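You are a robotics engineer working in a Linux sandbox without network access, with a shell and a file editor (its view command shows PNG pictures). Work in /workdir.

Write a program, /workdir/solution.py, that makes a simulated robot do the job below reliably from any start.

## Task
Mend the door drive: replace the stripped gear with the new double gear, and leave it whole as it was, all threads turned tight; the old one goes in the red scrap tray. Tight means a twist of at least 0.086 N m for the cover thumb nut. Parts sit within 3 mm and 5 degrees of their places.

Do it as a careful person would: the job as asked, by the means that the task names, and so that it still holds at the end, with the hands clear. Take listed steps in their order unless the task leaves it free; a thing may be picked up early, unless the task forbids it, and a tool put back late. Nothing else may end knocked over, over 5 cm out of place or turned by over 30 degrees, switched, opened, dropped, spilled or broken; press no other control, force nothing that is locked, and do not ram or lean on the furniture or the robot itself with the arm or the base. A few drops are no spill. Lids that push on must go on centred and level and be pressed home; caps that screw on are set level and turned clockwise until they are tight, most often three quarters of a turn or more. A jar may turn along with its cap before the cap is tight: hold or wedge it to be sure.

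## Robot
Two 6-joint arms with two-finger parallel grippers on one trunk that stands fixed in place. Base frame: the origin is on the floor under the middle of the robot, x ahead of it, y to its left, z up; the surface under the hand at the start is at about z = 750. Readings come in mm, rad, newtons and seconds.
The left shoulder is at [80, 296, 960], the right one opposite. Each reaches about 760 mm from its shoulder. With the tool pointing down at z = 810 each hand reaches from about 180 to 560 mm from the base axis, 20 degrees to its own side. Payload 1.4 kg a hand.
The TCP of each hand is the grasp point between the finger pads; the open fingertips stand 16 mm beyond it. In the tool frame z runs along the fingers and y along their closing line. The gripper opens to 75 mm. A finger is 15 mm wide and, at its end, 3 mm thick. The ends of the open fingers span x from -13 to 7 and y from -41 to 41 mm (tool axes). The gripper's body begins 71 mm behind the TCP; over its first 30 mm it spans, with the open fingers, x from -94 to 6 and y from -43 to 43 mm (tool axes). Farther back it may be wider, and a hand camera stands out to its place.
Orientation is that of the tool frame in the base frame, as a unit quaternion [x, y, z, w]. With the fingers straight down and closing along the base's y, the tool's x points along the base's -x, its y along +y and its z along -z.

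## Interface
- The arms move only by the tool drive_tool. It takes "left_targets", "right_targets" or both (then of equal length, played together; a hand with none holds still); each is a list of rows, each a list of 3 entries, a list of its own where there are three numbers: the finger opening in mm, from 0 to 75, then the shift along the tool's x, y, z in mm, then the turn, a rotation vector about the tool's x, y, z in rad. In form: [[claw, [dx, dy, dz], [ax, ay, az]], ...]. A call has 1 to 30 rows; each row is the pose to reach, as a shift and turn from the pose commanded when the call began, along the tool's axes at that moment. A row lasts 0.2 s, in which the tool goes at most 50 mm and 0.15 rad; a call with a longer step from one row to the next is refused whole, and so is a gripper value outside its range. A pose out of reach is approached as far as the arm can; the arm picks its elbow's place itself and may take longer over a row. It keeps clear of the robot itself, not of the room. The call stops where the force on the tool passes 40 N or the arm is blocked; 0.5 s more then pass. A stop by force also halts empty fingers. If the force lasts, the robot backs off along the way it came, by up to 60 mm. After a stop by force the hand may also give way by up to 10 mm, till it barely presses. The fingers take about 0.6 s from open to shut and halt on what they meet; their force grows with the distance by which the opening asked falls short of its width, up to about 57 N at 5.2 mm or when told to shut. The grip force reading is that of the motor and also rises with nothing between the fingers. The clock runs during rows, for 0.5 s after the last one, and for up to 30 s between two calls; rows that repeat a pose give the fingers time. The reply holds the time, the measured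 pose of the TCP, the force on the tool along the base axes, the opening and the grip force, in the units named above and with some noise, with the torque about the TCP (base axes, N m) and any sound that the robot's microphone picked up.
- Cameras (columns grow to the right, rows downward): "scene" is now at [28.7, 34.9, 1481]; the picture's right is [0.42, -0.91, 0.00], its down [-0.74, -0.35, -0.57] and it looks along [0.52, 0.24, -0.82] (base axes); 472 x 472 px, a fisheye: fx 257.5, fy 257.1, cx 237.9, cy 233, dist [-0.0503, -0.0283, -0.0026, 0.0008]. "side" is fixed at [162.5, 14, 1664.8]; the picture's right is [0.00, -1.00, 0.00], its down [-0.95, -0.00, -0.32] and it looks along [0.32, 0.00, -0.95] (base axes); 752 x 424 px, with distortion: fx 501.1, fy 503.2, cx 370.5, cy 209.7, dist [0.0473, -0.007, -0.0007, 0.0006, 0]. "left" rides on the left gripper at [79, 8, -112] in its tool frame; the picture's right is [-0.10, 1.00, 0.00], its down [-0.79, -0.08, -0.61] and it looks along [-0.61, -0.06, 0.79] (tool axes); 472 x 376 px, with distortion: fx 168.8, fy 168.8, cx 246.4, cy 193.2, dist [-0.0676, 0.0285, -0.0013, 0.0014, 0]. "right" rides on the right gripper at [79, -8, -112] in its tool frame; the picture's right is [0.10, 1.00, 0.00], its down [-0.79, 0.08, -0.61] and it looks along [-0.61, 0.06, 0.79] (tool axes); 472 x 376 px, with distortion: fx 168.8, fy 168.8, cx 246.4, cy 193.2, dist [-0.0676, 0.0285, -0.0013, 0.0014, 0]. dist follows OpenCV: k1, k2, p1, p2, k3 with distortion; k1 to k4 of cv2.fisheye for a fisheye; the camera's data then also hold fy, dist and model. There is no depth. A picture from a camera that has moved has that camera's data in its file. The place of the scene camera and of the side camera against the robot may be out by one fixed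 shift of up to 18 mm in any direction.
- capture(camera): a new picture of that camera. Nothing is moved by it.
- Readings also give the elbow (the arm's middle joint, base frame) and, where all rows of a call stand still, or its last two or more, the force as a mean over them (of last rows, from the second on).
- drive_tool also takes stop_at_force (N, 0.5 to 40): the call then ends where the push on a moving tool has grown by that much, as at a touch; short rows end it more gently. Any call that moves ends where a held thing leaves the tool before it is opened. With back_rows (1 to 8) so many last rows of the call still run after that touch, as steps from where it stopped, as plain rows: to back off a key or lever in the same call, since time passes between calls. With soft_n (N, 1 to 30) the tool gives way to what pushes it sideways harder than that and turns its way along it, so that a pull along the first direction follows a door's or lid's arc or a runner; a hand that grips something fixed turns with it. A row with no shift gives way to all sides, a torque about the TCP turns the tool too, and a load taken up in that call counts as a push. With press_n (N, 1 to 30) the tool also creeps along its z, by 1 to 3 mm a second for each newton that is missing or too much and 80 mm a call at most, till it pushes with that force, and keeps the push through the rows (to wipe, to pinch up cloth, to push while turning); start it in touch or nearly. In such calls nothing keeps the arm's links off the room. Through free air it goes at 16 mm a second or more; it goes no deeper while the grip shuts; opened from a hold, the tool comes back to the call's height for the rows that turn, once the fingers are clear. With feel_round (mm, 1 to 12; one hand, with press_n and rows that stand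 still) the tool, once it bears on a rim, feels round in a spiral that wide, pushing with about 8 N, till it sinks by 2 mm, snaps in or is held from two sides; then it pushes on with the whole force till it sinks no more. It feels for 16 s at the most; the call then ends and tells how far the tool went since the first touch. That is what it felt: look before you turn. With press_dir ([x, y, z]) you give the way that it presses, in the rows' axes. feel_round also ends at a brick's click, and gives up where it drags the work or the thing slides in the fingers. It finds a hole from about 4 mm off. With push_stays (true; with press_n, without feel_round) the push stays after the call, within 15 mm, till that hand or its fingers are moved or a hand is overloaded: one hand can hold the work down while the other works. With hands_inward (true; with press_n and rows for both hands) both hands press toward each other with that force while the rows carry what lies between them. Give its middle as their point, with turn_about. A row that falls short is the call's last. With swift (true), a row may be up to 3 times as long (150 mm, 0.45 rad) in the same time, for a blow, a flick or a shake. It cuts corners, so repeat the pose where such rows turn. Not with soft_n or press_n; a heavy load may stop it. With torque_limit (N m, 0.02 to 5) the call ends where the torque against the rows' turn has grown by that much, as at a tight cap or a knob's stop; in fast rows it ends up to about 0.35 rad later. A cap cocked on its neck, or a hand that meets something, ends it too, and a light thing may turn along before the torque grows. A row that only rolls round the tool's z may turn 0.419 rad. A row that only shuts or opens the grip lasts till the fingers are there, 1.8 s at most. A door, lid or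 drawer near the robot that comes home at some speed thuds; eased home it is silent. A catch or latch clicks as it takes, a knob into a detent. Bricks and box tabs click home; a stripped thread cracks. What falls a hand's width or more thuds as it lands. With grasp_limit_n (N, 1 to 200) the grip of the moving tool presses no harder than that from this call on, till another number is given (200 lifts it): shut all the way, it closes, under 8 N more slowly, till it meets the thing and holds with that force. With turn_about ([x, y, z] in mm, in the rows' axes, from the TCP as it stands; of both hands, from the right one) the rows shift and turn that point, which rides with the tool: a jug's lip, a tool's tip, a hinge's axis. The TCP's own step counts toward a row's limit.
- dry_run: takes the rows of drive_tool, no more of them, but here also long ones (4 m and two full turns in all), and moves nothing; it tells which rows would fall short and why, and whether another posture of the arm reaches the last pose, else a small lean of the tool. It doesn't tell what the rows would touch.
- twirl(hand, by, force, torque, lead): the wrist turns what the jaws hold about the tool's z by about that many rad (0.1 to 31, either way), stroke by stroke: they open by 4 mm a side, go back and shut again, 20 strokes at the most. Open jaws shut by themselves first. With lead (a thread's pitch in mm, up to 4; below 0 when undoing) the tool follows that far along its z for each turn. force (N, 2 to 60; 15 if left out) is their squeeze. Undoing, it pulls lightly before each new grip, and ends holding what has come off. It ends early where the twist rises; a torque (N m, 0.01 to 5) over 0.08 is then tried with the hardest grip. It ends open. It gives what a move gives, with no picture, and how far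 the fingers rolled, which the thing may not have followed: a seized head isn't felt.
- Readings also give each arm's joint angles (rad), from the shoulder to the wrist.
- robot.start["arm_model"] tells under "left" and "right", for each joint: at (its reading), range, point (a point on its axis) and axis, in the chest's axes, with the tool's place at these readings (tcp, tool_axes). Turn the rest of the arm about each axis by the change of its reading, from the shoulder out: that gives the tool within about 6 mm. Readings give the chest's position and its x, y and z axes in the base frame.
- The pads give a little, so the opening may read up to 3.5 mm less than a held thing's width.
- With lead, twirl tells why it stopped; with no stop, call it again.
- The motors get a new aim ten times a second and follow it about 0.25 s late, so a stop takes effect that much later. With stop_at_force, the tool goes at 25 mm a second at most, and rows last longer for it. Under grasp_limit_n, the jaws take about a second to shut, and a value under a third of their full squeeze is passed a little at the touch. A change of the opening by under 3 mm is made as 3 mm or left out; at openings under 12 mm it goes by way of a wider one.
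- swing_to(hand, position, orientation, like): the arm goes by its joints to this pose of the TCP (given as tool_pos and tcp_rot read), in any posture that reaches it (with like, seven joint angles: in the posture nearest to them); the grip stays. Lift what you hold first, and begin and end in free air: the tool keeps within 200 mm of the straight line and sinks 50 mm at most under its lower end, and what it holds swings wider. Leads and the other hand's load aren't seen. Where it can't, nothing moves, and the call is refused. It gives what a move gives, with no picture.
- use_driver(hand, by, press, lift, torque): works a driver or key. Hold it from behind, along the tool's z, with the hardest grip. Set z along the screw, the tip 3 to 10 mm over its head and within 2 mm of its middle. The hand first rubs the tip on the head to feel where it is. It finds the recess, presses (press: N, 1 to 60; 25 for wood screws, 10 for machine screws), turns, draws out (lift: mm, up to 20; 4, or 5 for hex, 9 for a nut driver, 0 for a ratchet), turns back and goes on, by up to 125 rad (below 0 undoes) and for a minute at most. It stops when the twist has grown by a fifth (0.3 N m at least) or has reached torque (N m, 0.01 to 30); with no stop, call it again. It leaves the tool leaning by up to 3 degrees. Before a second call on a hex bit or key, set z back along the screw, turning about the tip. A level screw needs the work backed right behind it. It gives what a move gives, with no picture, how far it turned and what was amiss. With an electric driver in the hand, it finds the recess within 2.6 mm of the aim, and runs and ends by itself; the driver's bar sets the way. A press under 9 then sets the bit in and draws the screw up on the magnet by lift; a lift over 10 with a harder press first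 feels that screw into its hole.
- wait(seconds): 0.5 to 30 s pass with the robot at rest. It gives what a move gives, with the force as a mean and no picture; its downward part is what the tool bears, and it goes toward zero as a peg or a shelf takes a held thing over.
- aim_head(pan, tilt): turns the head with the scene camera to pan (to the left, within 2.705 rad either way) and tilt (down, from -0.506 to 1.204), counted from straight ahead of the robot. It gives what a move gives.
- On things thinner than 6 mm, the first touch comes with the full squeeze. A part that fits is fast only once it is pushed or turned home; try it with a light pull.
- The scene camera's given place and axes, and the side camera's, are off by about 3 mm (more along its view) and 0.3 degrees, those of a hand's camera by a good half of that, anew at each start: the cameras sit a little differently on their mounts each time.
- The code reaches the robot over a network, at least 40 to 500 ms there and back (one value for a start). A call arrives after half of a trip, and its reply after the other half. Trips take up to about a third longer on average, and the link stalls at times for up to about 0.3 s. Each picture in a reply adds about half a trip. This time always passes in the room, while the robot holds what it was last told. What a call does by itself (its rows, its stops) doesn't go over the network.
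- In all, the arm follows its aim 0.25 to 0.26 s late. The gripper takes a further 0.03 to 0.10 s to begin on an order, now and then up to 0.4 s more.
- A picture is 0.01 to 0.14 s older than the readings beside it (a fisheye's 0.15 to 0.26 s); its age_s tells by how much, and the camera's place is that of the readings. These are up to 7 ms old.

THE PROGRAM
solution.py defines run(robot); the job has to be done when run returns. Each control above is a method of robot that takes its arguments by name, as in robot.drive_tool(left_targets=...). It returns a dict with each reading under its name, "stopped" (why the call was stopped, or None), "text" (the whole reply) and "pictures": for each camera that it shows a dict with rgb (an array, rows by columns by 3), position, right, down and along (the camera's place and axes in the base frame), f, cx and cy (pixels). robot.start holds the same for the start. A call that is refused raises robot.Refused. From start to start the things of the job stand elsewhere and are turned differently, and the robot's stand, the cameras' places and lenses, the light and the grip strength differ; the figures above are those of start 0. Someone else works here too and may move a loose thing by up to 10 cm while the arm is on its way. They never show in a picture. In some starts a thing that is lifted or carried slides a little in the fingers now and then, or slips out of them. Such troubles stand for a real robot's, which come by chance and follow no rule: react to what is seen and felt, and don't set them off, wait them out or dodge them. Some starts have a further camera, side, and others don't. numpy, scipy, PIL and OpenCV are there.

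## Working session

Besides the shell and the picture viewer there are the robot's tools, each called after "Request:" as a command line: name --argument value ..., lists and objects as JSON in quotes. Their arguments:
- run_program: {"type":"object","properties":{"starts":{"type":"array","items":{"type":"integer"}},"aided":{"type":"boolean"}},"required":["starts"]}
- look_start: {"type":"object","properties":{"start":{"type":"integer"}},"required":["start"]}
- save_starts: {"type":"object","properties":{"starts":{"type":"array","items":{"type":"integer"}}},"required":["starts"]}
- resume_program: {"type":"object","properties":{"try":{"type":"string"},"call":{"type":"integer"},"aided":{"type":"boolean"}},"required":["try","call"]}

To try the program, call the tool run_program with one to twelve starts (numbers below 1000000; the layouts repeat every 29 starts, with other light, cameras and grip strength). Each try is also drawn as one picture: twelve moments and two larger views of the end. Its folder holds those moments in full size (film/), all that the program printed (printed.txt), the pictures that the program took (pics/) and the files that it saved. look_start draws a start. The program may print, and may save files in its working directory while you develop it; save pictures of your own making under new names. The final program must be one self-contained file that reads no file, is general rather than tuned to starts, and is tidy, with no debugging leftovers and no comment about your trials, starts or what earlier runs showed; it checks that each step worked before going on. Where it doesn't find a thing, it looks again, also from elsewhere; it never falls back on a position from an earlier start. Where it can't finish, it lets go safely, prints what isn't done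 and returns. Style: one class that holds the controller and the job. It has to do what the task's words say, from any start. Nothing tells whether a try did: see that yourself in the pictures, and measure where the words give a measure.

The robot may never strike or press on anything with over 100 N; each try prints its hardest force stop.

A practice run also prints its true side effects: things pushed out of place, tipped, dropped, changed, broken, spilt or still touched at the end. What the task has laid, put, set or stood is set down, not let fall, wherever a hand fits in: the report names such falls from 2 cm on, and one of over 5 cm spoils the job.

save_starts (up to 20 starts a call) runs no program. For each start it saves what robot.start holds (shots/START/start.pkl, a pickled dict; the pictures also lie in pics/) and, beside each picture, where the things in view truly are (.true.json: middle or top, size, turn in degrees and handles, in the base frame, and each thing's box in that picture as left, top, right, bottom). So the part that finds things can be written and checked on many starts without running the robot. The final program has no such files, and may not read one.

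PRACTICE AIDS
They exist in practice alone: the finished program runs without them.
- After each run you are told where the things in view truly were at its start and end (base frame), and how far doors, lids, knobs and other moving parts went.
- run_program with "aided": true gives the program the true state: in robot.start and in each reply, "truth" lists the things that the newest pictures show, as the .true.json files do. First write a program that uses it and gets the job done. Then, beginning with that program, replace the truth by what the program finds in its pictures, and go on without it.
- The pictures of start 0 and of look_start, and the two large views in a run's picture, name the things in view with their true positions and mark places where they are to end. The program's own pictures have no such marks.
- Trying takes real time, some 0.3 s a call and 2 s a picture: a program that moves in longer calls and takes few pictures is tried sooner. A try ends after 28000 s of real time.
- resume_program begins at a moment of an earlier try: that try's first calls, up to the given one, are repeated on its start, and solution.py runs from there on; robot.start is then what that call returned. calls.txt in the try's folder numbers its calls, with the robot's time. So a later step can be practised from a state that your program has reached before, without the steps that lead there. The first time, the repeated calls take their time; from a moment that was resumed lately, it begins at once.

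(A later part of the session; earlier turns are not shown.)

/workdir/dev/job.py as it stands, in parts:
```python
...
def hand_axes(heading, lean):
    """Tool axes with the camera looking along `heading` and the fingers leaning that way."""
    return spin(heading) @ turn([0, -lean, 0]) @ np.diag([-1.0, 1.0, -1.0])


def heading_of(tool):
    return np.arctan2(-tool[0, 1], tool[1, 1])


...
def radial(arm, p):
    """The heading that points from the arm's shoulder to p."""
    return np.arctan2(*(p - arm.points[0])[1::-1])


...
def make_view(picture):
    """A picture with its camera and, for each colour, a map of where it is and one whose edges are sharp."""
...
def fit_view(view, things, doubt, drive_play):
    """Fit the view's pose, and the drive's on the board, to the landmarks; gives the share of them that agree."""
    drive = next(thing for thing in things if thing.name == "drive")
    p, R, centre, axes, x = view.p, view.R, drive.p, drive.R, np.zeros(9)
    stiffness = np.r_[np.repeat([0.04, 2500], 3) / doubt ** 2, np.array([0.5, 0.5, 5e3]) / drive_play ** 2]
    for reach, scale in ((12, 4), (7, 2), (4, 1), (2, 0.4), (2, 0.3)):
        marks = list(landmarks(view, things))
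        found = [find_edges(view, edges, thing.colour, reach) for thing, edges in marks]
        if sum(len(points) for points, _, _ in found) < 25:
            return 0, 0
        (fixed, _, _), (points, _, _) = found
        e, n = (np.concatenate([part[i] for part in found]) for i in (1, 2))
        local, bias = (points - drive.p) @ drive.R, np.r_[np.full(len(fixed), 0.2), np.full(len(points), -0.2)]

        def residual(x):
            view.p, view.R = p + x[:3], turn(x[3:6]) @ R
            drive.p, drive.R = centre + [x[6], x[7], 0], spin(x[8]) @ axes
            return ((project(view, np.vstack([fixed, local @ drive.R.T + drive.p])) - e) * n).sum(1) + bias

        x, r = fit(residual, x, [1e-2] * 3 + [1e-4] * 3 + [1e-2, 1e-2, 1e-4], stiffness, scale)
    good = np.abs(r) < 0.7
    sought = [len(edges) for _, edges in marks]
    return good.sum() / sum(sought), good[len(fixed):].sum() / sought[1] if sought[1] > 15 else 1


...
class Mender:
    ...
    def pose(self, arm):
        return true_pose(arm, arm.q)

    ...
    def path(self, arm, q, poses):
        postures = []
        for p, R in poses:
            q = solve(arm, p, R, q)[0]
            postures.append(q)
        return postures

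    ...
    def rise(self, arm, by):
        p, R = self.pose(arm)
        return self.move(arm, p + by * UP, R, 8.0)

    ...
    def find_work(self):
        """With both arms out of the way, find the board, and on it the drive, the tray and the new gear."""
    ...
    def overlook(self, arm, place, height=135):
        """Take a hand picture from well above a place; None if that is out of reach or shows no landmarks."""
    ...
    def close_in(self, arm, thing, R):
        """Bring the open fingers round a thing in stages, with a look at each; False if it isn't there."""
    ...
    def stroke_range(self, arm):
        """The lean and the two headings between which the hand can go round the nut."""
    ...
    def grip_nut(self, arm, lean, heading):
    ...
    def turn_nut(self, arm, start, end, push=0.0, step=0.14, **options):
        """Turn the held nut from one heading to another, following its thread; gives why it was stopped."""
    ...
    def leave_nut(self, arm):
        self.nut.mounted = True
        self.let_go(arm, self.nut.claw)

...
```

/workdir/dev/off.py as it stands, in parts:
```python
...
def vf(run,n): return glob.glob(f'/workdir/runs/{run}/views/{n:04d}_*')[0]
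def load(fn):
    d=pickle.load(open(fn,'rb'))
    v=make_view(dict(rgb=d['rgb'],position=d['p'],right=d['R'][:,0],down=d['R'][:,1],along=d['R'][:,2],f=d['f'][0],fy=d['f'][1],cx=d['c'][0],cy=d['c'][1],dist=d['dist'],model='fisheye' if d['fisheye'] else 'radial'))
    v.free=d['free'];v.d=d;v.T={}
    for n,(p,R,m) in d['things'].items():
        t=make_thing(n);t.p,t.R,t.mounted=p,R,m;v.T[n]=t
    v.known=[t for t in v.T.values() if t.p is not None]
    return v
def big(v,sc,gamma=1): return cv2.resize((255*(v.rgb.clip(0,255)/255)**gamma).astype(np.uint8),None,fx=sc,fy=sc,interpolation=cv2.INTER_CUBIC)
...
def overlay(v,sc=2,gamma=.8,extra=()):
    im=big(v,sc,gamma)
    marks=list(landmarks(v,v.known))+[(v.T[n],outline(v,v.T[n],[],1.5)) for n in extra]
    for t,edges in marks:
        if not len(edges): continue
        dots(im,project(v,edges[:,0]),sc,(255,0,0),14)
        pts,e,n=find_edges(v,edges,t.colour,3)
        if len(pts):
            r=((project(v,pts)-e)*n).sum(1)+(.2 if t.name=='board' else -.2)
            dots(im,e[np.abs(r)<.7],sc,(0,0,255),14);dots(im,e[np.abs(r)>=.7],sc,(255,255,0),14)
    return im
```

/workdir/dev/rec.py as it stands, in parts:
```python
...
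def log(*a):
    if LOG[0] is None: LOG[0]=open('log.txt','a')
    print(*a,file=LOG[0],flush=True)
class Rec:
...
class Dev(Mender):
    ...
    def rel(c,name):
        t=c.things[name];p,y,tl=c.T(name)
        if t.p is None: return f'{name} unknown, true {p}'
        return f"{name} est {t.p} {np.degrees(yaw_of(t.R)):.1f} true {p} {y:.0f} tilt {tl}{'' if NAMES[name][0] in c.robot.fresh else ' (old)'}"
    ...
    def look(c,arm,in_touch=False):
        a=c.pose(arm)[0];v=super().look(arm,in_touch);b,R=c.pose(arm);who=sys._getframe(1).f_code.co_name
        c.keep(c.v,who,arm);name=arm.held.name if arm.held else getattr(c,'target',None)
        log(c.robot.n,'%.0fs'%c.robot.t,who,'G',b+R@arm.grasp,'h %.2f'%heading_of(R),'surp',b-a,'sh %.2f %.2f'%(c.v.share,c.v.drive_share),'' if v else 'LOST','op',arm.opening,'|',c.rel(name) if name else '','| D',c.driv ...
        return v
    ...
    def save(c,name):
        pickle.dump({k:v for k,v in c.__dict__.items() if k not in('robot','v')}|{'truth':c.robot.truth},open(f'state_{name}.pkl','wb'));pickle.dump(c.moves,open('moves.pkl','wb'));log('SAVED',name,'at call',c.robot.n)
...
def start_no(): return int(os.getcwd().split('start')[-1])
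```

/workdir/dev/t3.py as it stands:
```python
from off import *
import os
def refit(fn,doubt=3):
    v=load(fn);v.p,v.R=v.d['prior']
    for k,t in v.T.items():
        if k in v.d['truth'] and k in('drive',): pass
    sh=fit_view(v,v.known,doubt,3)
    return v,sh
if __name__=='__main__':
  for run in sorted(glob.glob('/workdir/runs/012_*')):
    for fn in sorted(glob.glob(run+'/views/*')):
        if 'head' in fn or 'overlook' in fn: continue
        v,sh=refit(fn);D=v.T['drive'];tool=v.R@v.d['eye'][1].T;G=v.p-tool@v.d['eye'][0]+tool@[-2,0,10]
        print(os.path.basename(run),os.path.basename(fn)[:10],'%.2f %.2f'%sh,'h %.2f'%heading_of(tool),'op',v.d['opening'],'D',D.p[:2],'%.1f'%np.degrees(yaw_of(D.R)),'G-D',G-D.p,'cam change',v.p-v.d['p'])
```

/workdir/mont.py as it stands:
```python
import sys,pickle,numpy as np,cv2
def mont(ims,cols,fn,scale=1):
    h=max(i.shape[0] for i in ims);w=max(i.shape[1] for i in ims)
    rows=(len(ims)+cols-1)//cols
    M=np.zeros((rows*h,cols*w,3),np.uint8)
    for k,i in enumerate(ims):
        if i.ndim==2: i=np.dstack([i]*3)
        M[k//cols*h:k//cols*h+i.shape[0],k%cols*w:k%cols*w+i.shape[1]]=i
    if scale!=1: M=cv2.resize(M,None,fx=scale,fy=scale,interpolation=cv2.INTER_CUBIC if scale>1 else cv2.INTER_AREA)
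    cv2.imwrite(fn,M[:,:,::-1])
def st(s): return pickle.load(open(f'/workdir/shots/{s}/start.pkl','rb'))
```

View /workdir/v/a.png

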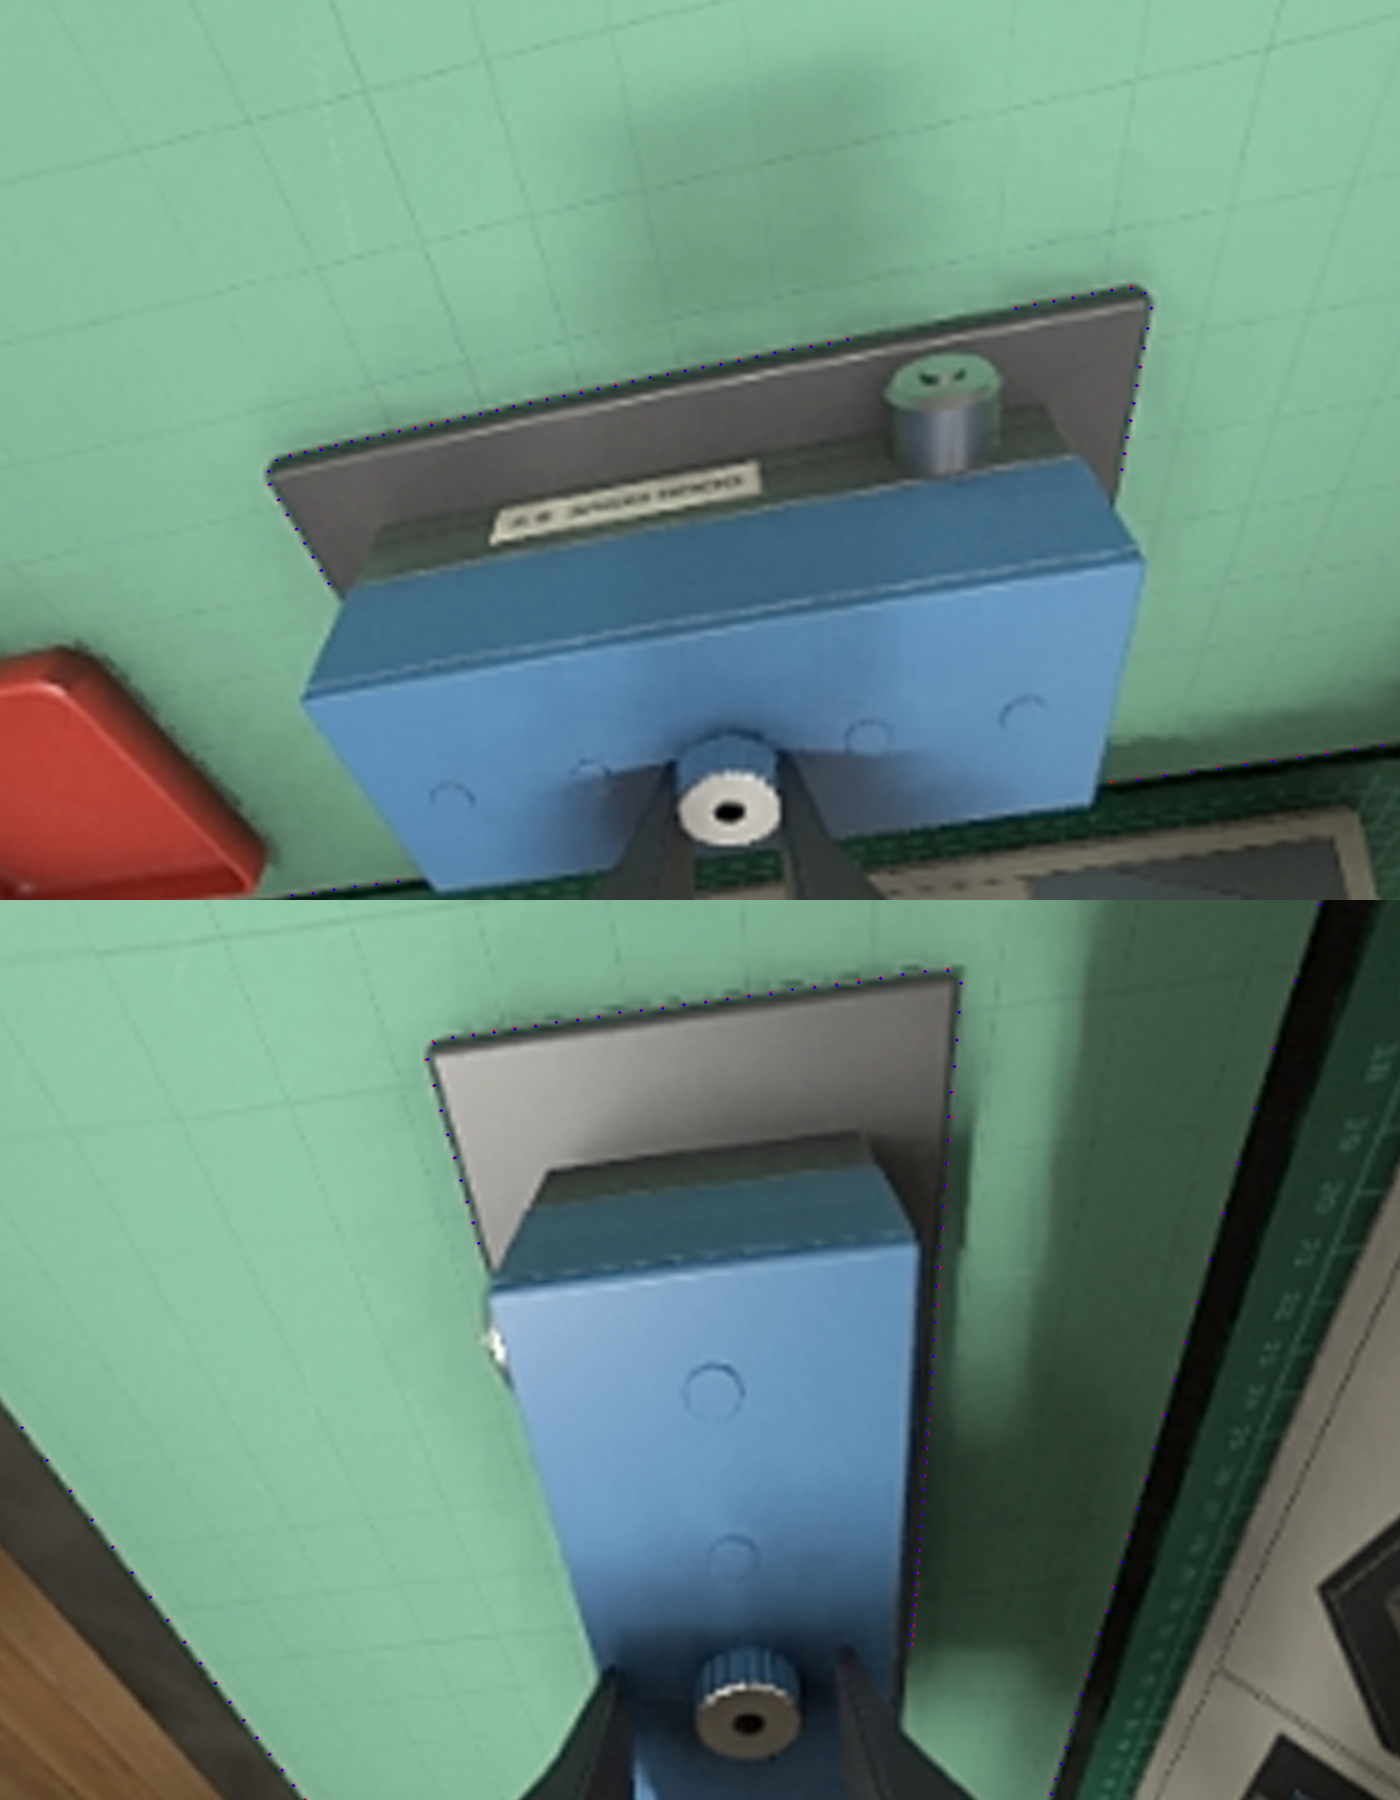

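```bash
cd /workdir/dev; python - <<'E'
s=open('job.py').read()
s=s.replace("        local, bias = (points - drive.p) @ drive.R, np.r_[np.full(len(fixed), 0.2), np.full(len(points), -0.2)]\n","        local = (points - drive.p) @ drive.R\n").replace(".sum(1) + bias",".sum(1)")
open('job.py','w').write(s)
s=open('off.py').read()
s=s.replace("+(.2 if t.name=='board' else -.2)","")
open('off.py','w').write(s)
E
python t3.py | grep -E "h (1\.|-0\.[56])|0012|0008"; python t_scene.py | cut -c1-200
cat > t6.py <<'E'
from off import *
np.set_printoptions(precision=1)
for run in sorted(glob.glob('/workdir/runs/012_*')):
    print(run)
    for n,arm,f1,f2,q0,a0,aims,q,F,T,ff,op in pickle.load(open(run+'/moves.pkl','rb')):
        if f2 in('move','travel') and arm=='left': print(n,f2,len(aims),'aim move',(aims[-1]-a0)*1e3,'lag0',(a0-q0)*1e3,'dq',(q-q0)*1e3,'lag',(aims[-1]-q)*1e3)
E
python t6.py
```

```text
012_start0 0008_close 0.98 0.99 h -0.01 op 38.0 D [ 0.02 30.17] -0.0 G-D [-0.27 -1.67 99.56] cam change [ 1.04 -2.72  0.61]
012_start0 0012_close 0.99 1.00 h -0.00 op 38.0 D [-0.9  30.36] 0.1 G-D [-1.   -2.39 76.34] cam change [ 0.04 -2.41  0.56]
012_start0 0023_run.p 0.96 1.00 h 1.49 op 16.4 D [-0.45 32.19] -0.1 G-D [-0.48  0.82 76.68] cam change [0.05 3.15 1.6 ]
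012_start22 0008_close 0.99 0.99 h -0.01 op 38.1 D [ 2.23 30.13] -0.0 G-D [  0.14   3.   101.48] cam change [-3.06 -2.49  0.7 ]
012_start22 0012_close 0.94 0.98 h 0.00 op 38.1 D [ 5.02 29.9 ] 0.0 G-D [-2.24 -2.34 76.6 ] cam change [-0.03 -2.96  0.75]
012_start22 0027_run.p 0.98 1.00 h 1.50 op 16.3 D [ 3.55 31.69] 0.5 G-D [-0.99 -0.32 80.33] cam change [  3.01 -27.64  -8.64]
012_start3 0008_close 0.95 0.96 h -0.00 op 38.1 D [ 0.87 29.93] 0.0 G-D [ -2.38  -7.38 101.57] cam change [ 0.54 -3.72  0.8 ]
012_start3 0012_close 0.97 1.00 h 0.00 op 38.1 D [ 0.27 29.45] 0.0 G-D [ 0.36 -1.98 77.02] cam change [-0.19 -4.14  1.01]
012_start3 0021_run.p 1.00 1.00 h 1.50 op 16.4 D [ 0.05 32.4 ] 0.2 G-D [ 0.91 -1.41 75.5 ] cam change [-0.89  4.08  1.84]
012_start3 0024_grasp 0.99 1.00 h 1.51 op 16.8 D [ 0.52 32.22] 0.1 G-D [ 1.06  1.13 75.47] cam change [-0.46  3.51  1.61]
012_start5 0008_close 1.00 1.00 h -0.01 op 37.9 D [-0.01 29.15] -0.1 G-D [  4.57  -2.12 106.96] cam change [-0.28 -5.22  1.28]
012_start5 0012_close 0.97 1.00 h -0.00 op 37.9 D [ 0.25 29.78] 0.1 G-D [-0.66 -2.67 78.23] cam change [ 0.12 -2.78  0.73]
012_start5 0025_run.p 0.99 1.00 h 1.49 op 16.6 D [ 0.32 31.81] 0.2 G-D [-0.39 -2.6  75.26] cam change [-0.2   3.91  1.86]
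012_start5 0029_run.p 0.89 0.91 h -0.59 op 16.8 D [-0.89 28.54] 0.0 G-D [ 1.93  0.11 75.29] cam change [-1.08 -4.07  3.19]
012_start5 0032_run.p 0.91 0.90 h -0.59 op 37.9 D [-0.87 28.65] 0.0 G-D [ 1.94  0.1  75.26] cam change [-1.05 -3.33  2.65]
012_start5 0035_run.p 0.98 0.97 h -0.61 op 37.9 D [-1.01 28.72] -0.1 G-D [  5.03  -1.51 102.65] cam change [-1.29 -2.15  1.26]
0 0.50 [-5.  3.  0.] 0 | 0.66 [-7.6  0.6  8.8] 0.2 | cover 0.93 [0.4 0.8] 1 | tray NO | new gear 1.00 [-0.8  0.8] 0 0.6s
1 0.48 [ 0. -3.  0.] 0 | 0.55 [-2.3 -6.2 10.8] -0.1 | cover 0.94 [1.3 0.9] 0 | tray NO | new gear 1.00 [-0.1 -1.7] 0 0.6s
2 0.49 [12. -3.  0.] 0 | 0.55 [10.3 -5.2  6.8] -0.0 | cover 0.89 [0.6 1.7] 2 | tray NO | new gear 1.00 [0.1 0.4] -0 0.6s
3 0.61 [ 5. 16.  0.] 0 | 0.57 [-3.   5.4 12.9] -0.0 | cover 0.99 [-0.5  0.9] -0 | tray NO | new gear 0.90 [-0.5  0.7] -0 0.6s
4 0.49 [7. 8. 0.] 0 | 0.62 [ 6.2  5.3 10.2] -0.1 | cover 0.68 [ 5.7 -0.1] -1 | tray NO | new gear 1.00 [ 1.4 -1.3] -0 0.6s
5 0.47 [14. 14.  0.] 0 | 0.58 [12.2  6.7 13.4] 0.2 | cover 0.91 [0.1 0.8] 1 | tray NO | new gear 1.00 [-0.1  0.8] 0 0.6s
6 0.63 [14. -9.  0.] 0 | 0.74 [ 7.  -7.  10.5] 0.0 | cover 0.90 [0.7 0.6] 0 | tray 0.96 [3.3 1.6] 2 | new gear 1.00 [-0.7  1.2] 0 0.6s
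7 0.69 [13.  8.  0.] 0 | 0.80 [10.4  6.7 10.8] -0.1 | cover 0.90 [ 1.7 -0.1] 0 | tray 0.75 [5.5 0.5] 1 | new gear 1.00 [1.5 0.7] -0 0.6s
8 0.48 [-6.  3.  0.] 0 | 0.58 [-9.   2.6  7.6] 0.1 | cover 0.99 [1.5 1. ] 0 | tray NO | new gear 1.00 [0.7 1. ] 0 0.6s
9 0.46 [-5.  9.  0.] 0 | 0.53 [-8.6  5.1  8.2] -0.0 | cover 0.69 [0.  0.7] 1 | tray NO | new gear 1.00 [0.7 1.1] 0 0.6s
10 0.61 [-5. 14.  0.] 0 | 0.67 [-4.4  7.8 11.1] 0.1 | cover 0.88 [0.3 1.6] 2 | tray 0.65 [5.  0.2] 0 | new gear 1.00 [-0.9  0.4] -0 0.6s
11 0.51 [13.  3.  0.] 0 | 0.67 [7.3 1.6 9.7] -0.2 | cover 0.65 [4.7 0.3] -0 | tray NO | new gear 1.00 [0.6 0.9] 0 0.6s
12 0.52 [ 7. -9.  0.] 0 | 0.65 [ 3.8 -7.4  5.9] -0.2 | cover 0.58 [3.6 0.7] 0 | tray NO | new gear 1.00 [0.5 0.5] -0 0.6s
13 0.52 [13.  2.  0.] 0 | 0.64 [12.1  0.4  9.3] 0.4 | cover 0.83 [ 1.3 -0.2] 1 | tray NO | new gear 1.00 [0.6 0.2] 0 0.6s
14 0.60 [13. -4.  0.] 0 | 0.68 [12.6 -7.3 10.9] 0.3 | cover 0.89 [0.5 0.4] 1 | tray 0.51 [ 0.8 -6.4] -90 | new gear 1.00 [ 0.9 -1. ] 0 0.6s
15 0.51 [8. 8. 0.] 0 | 0.68 [ 8.   2.2 10.2] 0.0 | cover 0.88 [1.6 1. ] 1 | tray NO | new gear 1.00 [0.6 1. ] 0 0.6s
16 0.34 [9. 8. 0.] 0 | 0.53 [-1.7 14.2 14.2] 0.1 | cover 0.96 [-0.6  0.5] 0 | tray NO | new gear 0.69 [-129.7 -166.1] 0 0.6s
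17 0.48 [-6.  3.  0.] 0 | 0.55 [-7.5  2.  -1.1] 0.1 | cover 0.99 [1.3 1.1] 1 | tray NO | new gear 0.93 [1.5 1.4] 0 0.6s
18 0.53 [ 2. 10.  0.] 0 | 0.59 [5.5 3.6 5.4] 0.3 | cover 0.99 [3.2 0.7] 0 | tray 0.55 [nan nan] 2 | new gear 0.72 [-214.  -250.6] 0 0.6s
19 0.61 [-5.  0.  0.] 2 | 0.66 [-4.8 -2.3  8.6] -0.1 | cover 0.99 [0.5 0.6] 0 | tray NO | new gear 0.75 [ -58.3 -156.1] 0 0.6s
20 0.49 [12.  3.  0.] 0 | 0.57 [11.   0.5 11.7] -0.2 | cover 0.88 [1.5 0.8] 1 | tray NO | new gear 0.77 [1.4 0.1] -0 0.6s
21 0.52 [13. -4.  0.] 0 | 0.70 [ 7.9 -7.  15.5] 0.1 | cover 0.85 [1.7 0.2] 0 | tray NO | new gear 1.00 [1.2 0.7] -0 0.6s
22 0.59 [ 1. -6.  0.] 0 | 0.69 [-2.6 -2.  13.3] 0.0 | cover 0.66 [-36.2   0.6] 1 | tray NO | new gear 0.80 [-1.9 -0.1] 0 0.6s
23 0.47 [-11.   3.   0.] 0 | 0.55 [-5.7 -4.3  3.8] -0.1 | cover 0.73 [3.  0.9] -0 | tray NO | new gear 1.00 [0.6 1. ] 0 0.6s
24 0.48 [ 8. 14.  0.] 0 | 0.55 [10.8  6.8  9.3] -0.0 | cover 0.74 [2.7 0.4] -0 | tray NO | new gear 1.00 [-0.6  0.9] -0 0.6s
25 0.65 [-5.  8.  0.] 0 | 0.69 [-4.6  4.7 10.4] 0.1 | cover 0.92 [ 1.2 -0.2] 1 | tray 0.51 [ 5.9 -1.3] -1 | new gear 0.98 [ 0.8 -0.6] -0 0.6s
26 0.44 [ 9. 56.  0.] 0 | 0.48 [-3.1 57.8 15.6] -0.3 | cover 0.97 [45.5  0.4] -0 | tray NO | new gear 1.00 [46.6  0.6] 0 0.6s
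27 0.53 [-65.  56.   0.] 0 | 0.42 [-91.3  78.9   9.8] 0.3 | cover 0.82 [115.6   1.1] 1 | tray NO | new gear 1.00 [116.2   0.9] -0 0.6s
28 0.55 [ 1. -3.  0.] 0 | 0.62 [-1.2 -3.1  6.1] 0.2 | cover 0.92 [2.1 1.6] 1 | tray 0.73 [ 1.2 -0.7] 2 | new gear 1.00 [0.9 1.3] 0 0.6s
29 0.53 [7. 3. 0.] 0 | 0.71 [ 3.1 -1.7  8.6] 0.3 | cover 0.84 [1.7 0.9] 1 | tray NO | new gear 1.00 [0.6 0.7] 0 0.6s
30 0.48 [18.  3.  0.] 0 | 0.54 [15.5  2.3  9.1] 0.4 | cover 0.89 [0.4 0.8] 1 | tray NO | new gear 1.00 [-0.2 -1.4] 0 0.6s
31 0.47 [ 0. -3.  0.] 0 | 0.58 [-2.2 -7.4  7.5] 0.1 | cover 0.97 [0.7 1. ] 0 | tray NO | new gear 1.00 [-0.1  0.7] 0 0.6s
/workdir/runs/012_start0
5 travel 15 aim move [ 880.7  813.3 -542.4 -266.5   26.8   95.9] lag0 [-12.2  -6.7   9.8 -10.6 -10.9 -12.9] dq [ 862.2  797.  -524.3 -266.2    6.3   79.8] lag [  6.3   9.5  -8.3 -10.9   9.6   3.2]
7 travel 6 aim move [  41.2  294.  -315.    53.9   10.2   69.7] lag0 [  6.3   9.5  -8.3 -10.9   9.6   3.2] dq [  43.2  290.7 -313.5   38.1   11.4   61.4] lag [ 4.3 12.9 -9.8  4.9  8.4 11.4]
9 move 4 aim move [  1.    9.   54.4 -60.3   3.   -0.6] lag0 [ 4.3 12.9 -9.8  4.9  8.4 11.4] dq [  0.5   5.7  39.5 -49.2   1.2   5. ] lag [ 4.8 16.1  5.1 -6.2 10.3  5.8]
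11 move 4 aim move [-11.8  10.   27.3 -38.6  -2.8  -9.2] lag0 [ 4.8 16.1  5.1 -6.2 10.3  5.8] dq [ -5.5  10.8  28.3 -38.9  -0.6  -1. ] lag [-1.5 15.3  4.1 -6.   8.  -2.4]
13 move 2 aim move [ -6.   -3.6 -17.8  -2.6  -0.9  -5.1] lag0 [-1.5 15.3  4.1 -6.   8.  -2.4] dq [-0.3  0.9 -4.8  2.   0.3 -0.3] lag [ -7.1  10.9  -8.8 -10.6   6.8  -7.2]
29 move 8 aim move [   9.2  -45.5 -100.   129.5    7.2    4.3] lag0 [-0.4 -0.4  0.7 -0.3 -0.1 -0.4] dq [  4.3 -30.3 -84.9 118.5   0.8   8.6] lag [  4.5 -15.6 -14.4  10.7   6.3  -4.6]
30 move 3 aim move [ -5.9  38.   52.2 -54.1  -3.4  -0.8] lag0 [  4.5 -15.6 -14.4  10.7   6.3  -4.6] dq [ -0.3   6.4  35.9 -44.2   0.1  -0.2] lag [-1.1 15.9  1.9  0.8  2.7 -5.2]
32 travel 19 aim move [ -917.9 -1116.1   854.4   222.5    17.6    30.3] lag0 [-1.1 15.9  1.9  0.8  2.7 -5.2] dq [ -905.8 -1111.9   862.    213.     20.     39.5] lag [-13.2  11.8  -5.7  10.4   0.4 -14.3]
/workdir/runs/012_start22
5 travel 18 aim move [ 995.9 1058.  -922.3  -47.4  -98.2 -608.3] lag0 [ -7.6 -11.9   9.1  -7.5  -9.2 -12.3] dq [ 985.3 1033.9 -900.   -60.5  -99.2 -605.9] lag [  3.   12.3 -13.2   5.6  -8.2 -14.7]
7 travel 5 aim move [ 133.5  126.6 -108.6  -83.1   27.4  178.2] lag0 [  3.   12.3 -13.2   5.6  -8.2 -14.7] dq [ 129.5  135.4 -128.2  -64.1   15.8  152.9] lag [  7.1   3.5   6.4 -13.5   3.5  10.7]
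9 move 5 aim move [  4.4 -42.6  98.7 -78.1   9.6   7.2] lag0 [  7.1   3.5   6.4 -13.5   3.5  10.7] dq [  6.4 -13.4  85.6 -73.7   5.7  11.7] lag [  5.1 -25.7  19.4 -17.9   7.5   6.2]
11 move 3 aim move [  2.4  45.4  12.1 -28.9   2.3   3.9] lag0 [  5.1 -25.7  19.4 -17.9   7.5   6.2] dq [  0.5   7.2  27.1 -36.6   2.3   3.3] lag [  7.   12.5   4.4 -10.2   7.5   6.8]
13 move 2 aim move [  1.    3.4 -19.8  -2.1   2.4  -0.1] lag0 [  7.   12.5   4.4 -10.2   7.5   6.8] dq [  1.2   8.2 -11.9  -2.5   4.1   1.2] lag [ 6.8  7.8 -3.5 -9.8  5.8  5.5]
15 move 2 aim move [ -0.2 -29.2  17.6  14.7   1.6  -1.5] lag0 [ 6.8  7.8 -3.5 -9.8  5.8  5.5] dq [ 0.9 -3.8 13.7 -0.1  0.3  0.2] lag [  5.7 -17.7   0.4   5.    7.1   3.8]
17 move 3 aim move [ -0.6   0.5 -23.7   7.3  -4.2  -9.3] lag0 [  5.7 -17.7   0.4   5.    7.1   3.8] dq [ -0.1  -1.4 -20.1  11.9  -2.5  -3.5] lag [  5.2 -15.8  -3.3   0.4   5.3  -2. ]
49 move 8 aim move [ -12.2  -50.4 -103.9  122.7   -4.7   19.8] lag0 [  9.1  14.6  -7.8   7.2  -3.2 -28.2] dq [  -1.8  -17.1 -102.7  121.1   -2.7   -9. ] lag [ -1.3 -18.7  -9.    8.8  -5.1   0.6]
50 move 3 aim move [  2.2  37.7  51.6 -52.9   3.5   4. ] lag0 [ -1.3 -18.7  -9.    8.8  -5.1   0.6] dq [  1.1   1.8  45.9 -45.6  -1.5   1. ] lag [-0.3 17.2 -3.4  1.5 -0.1  3.5]
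52 travel 21 aim move [-1128.4 -1205.6  1052.1    79.7   112.8   723.2] lag0 [-0.3 17.2 -3.4  1.5 -0.1  3.5] dq [-1132.  -1186.6  1034.7    87.7   106.5   708.7] lag [ 3.3 -1.8 14.1 -6.5  6.3 18.1]
/workdir/runs/012_start3
5 travel 17 aim move [  825.6  1135.9 -1054.5    54.3  -115.4  -780.6] lag0 [-5.7 -7.   4.4 -1.6 -8.2 -6.7] dq [  815.9  1119.2 -1046.9    48.7  -115.3  -775.8] lag [  3.9   9.7  -3.2   4.1  -8.3 -11.6]
7 travel 6 aim move [ 157.1   40.1   70.4 -212.6   17.5  254.6] lag0 [  3.9   9.7  -3.2   4.1  -8.3 -11.6] dq [ 156.4   37.8   58.3 -202.3    3.9  234.6] lag [ 4.6 12.   8.8 -6.2  5.2  8.5]
9 move 5 aim move [  0.8  37.9 -29.3 -32.3   7.3   1.3] lag0 [ 4.6 12.   8.8 -6.2  5.2  8.5] dq [  0.9  35.  -15.5 -32.5   4.4   1.6] lag [ 4.5 14.9 -5.  -6.1  8.2  8.1]
11 move 4 aim move [-10.5   9.4  48.4 -37.6   3.   -1.3] lag0 [ 4.5 14.9 -5.  -6.1  8.2  8.1] dq [ -5.    9.7  37.2 -37.3   5.5   3.6] lag [-1.  14.7  6.2 -6.5  5.7  3.2]
46 move 8 aim move [ 12.7 -55.4 -95.1 114.1  -5.    0.7] lag0 [-4.4  9.6 -1.3 11.   1.5 -5.7] dq [  4.9 -34.7 -71.8 106.2   0.1  -2.4] lag [  3.4 -11.  -24.6  18.8  -3.7  -2.7]
47 move 3 aim move [ -6.3  33.5  61.6 -61.3   0.8  -0.2] lag0 [  3.4 -11.  -24.6  18.8  -3.7  -2.7] dq [ -3.1   7.   30.3 -40.5  -1.4  -1. ] lag [ 0.2 15.5  6.7 -2.  -1.5 -1.9]
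49 travel 21 aim move [ -964.2 -1201.7  1014.3   124.7   176.7   864.9] lag0 [ 0.2 15.5  6.7 -2.  -1.5 -1.9] dq [ -964.3 -1179.7  1014.3   120.    167.3   856. ] lag [ 0.3 -6.5  6.7  2.8  7.9  7. ]
/workdir/runs/012_start5
5 travel 17 aim move [ 870.1 1070.9 -940.7 -125.3   24.7   85.4] lag0 [-6.9 -9.5  6.9 -7.8 -8.7 -7.7] dq [ 861.9 1043.8 -910.3 -141.3   10.4   76.9] lag [  1.2  17.6 -23.5   8.2   5.6   0.8]
7 travel 6 aim move [  87.6  228.7 -297.7   44.7   13.5  125.2] lag0 [  1.2  17.6 -23.5   8.2   5.6   0.8] dq [  86.   236.4 -322.5   56.3   11.8  116.6] lag [ 2.8 10.   1.3 -3.5  7.3  9.3]
9 move 6 aim move [  -8.9  -66.8  154.5 -115.6    2.7    0.3] lag0 [ 2.8 10.   1.3 -3.5  7.3  9.3] dq [  -3.3  -35.6  148.6 -114.6    2.9    7.3] lag [ -2.8 -21.1   7.2  -4.5   7.2   2.3]
11 move 3 aim move [ -4.6  52.2  -7.1 -24.5  -0.3 -10.7] lag0 [ -2.8 -21.1   7.2  -4.5   7.2   2.3] dq [ -1.6  16.9  -0.8 -16.1  -0.4  -1.6] lag [ -5.7  14.1   0.9 -12.9   7.3  -6.8]
13 move 2 aim move [-2.   1.2 11.5 -2.6 -1.5 -2.5] lag0 [ -5.7  14.1   0.9 -12.9   7.3  -6.8] dq [-0.3  6.6  1.6 -1.9  1.   2. ] lag [ -7.4   8.8  10.8 -13.6   4.8 -11.3]
15 move 2 aim move [ -0.5 -28.9  -4.9   1.7  -5.3   1.7] lag0 [ -7.4   8.8  10.8 -13.6   4.8 -11.3] dq [ 0.2 -3.2  1.2 -2.   0.5 -2.4] lag [ -8.1 -16.9   4.6  -9.9  -1.   -7.2]
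33 move 8 aim move [   6.8    4.5 -144.4  133.7    6.    11.5] lag0 [  2.5   3.1   9.7   5.7   1.1 -15.6] dq [   5.8   -1.4 -130.5  133.7    2.3   -4.6] lag [ 3.5  9.1 -4.2  5.8  4.8  0.5]
34 move 3 aim move [ -8.1 -26.1  57.7 -55.1  -4.2  -0.5] lag0 [ 3.5  9.1 -4.2  5.8  4.8  0.5] dq [ -1.6  -1.7  26.4 -30.6   1.2  -1.3] lag [ -3.  -15.3  27.  -18.7  -0.6   1.3]
36 travel 21 aim move [ -957.1 -1279.7  1210.4    68.5    79.    394.3] lag0 [ -3.  -15.3  27.  -18.7  -0.6   1.3] dq [ -951.5 -1284.6  1222.9    58.1    74.3   388.8] lag [ -8.6 -10.5  14.5  -8.2   4.    6.8]
```

```bash
cd /workdir/dev; cat > t1.py <<'E'
from off import *
from mont import st
ims=[]
for s in (22,26,27,16):
    v=make_view(st(s)['pictures']['scene'])
    ims+=[big(v,1),(v.green[0]*255).astype(np.uint8),(v.blue[0]*255).astype(np.uint8)]
for s in (0,22):
    v=load(vf(f'012_start{s}',4));ims+=[big(v,1),(v.green[0]*255).astype(np.uint8),(v.blue[0]*255).astype(np.uint8)]
mont(ims,6,'/workdir/v/a.png',.7)
E
python t1.py
```

```text
(no output)
```

View /workdir/v/a.png

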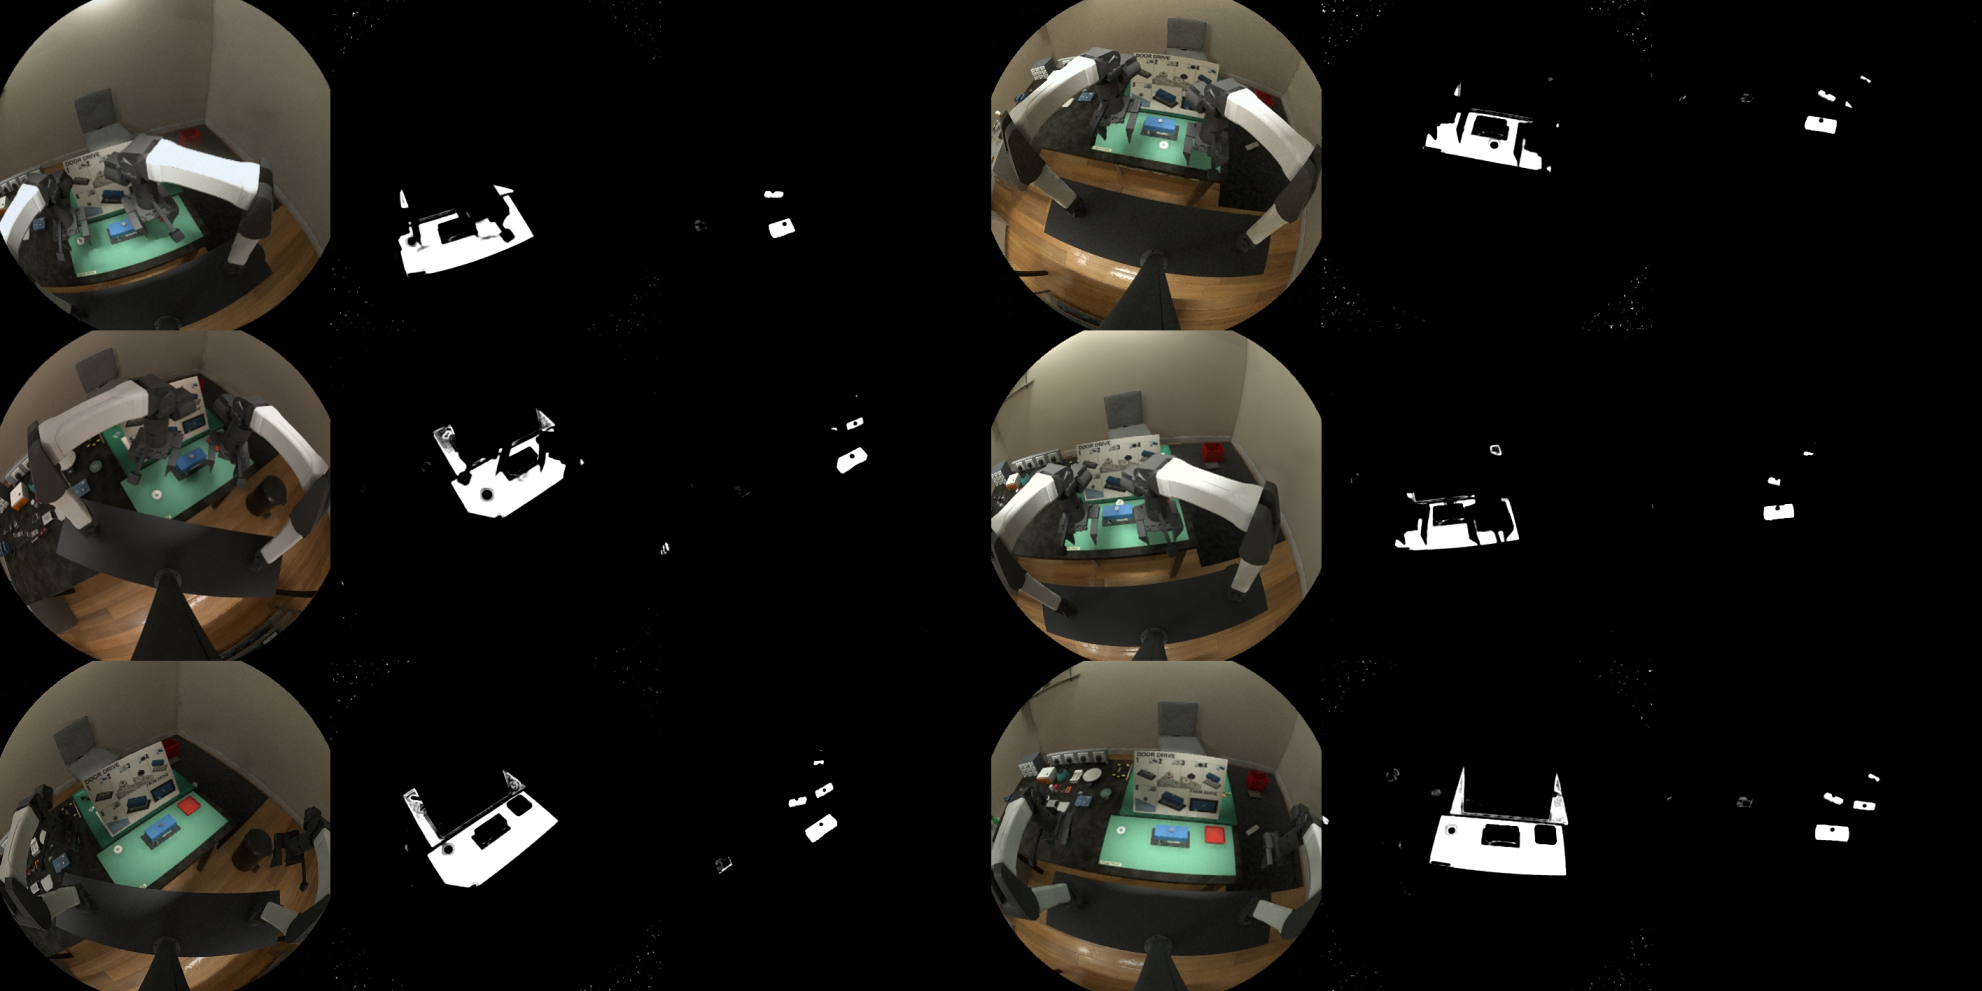

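```bash
cd /workdir; cat > solution.py <<'E'
import sys;sys.path.insert(0,'/workdir/dev')
from rec import *
def run(robot):
    c=Dev(Rec(robot));arm,nut=c.left,c.nut;c.target='nut';nut.squeeze=57
    c.find_work();log('found',c.rel('drive'),c.rel('tray'),c.rel('new gear'))
    c.overlook(arm,c.drive.p-[60,0,0])
    lean,first,last=c.stroke_range(arm);log('range',lean,first,last,radial(arm,nut.p))
    h=np.clip(0,first,last);c.close_in(arm,nut,hand_axes(h,lean))
    def show(t):
        r=c.robot.last;R=c.frame@c.pose(arm)[1];T=[R[:,2]@r['left_ft_torque']]
        for _ in range(3): T.append(R[:,2]@c.robot.wait(seconds=.5)['left_ft_torque'])
        log('   >>',t,'h %.3f'%heading_of(c.pose(arm)[1]),'lag',(arm.aim-arm.q)*1e3,'F',r['left_contact_force'],'Tz',np.array(T)*1e3,'grip',r['left_finger_force'],arm.opening)
    c.grip_nut(arm,lean,h);show('gripped')
    c.turn_nut(arm,h,h+1.5);show('undone');c.look(arm,True);s=start_no()
    if s%2==0:
        c.turn_nut(arm,h+1.5,h-.6,torque_limit=.15);show('fast');c.look(arm,True)
        g=heading_of(c.pose(arm)[1]);c.turn_nut(arm,g,g-.1,step=.03);show('more');c.look(arm,True)
    else:
        for d in (.6,.3,.1,0,-.1,-.2,-.3,-.4,-.5):
            c.turn_nut(arm,heading_of(c.pose(arm)[1]),h+d,step=.14 if d>.2 else .03);show('do %.2f'%d)
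            if d<=0: c.look(arm,True)
    c.leave_nut(arm);show('open');c.look(arm)
    c.rise(arm,35);c.look(arm);c.save('end')
E
```

```text
(no output)
```

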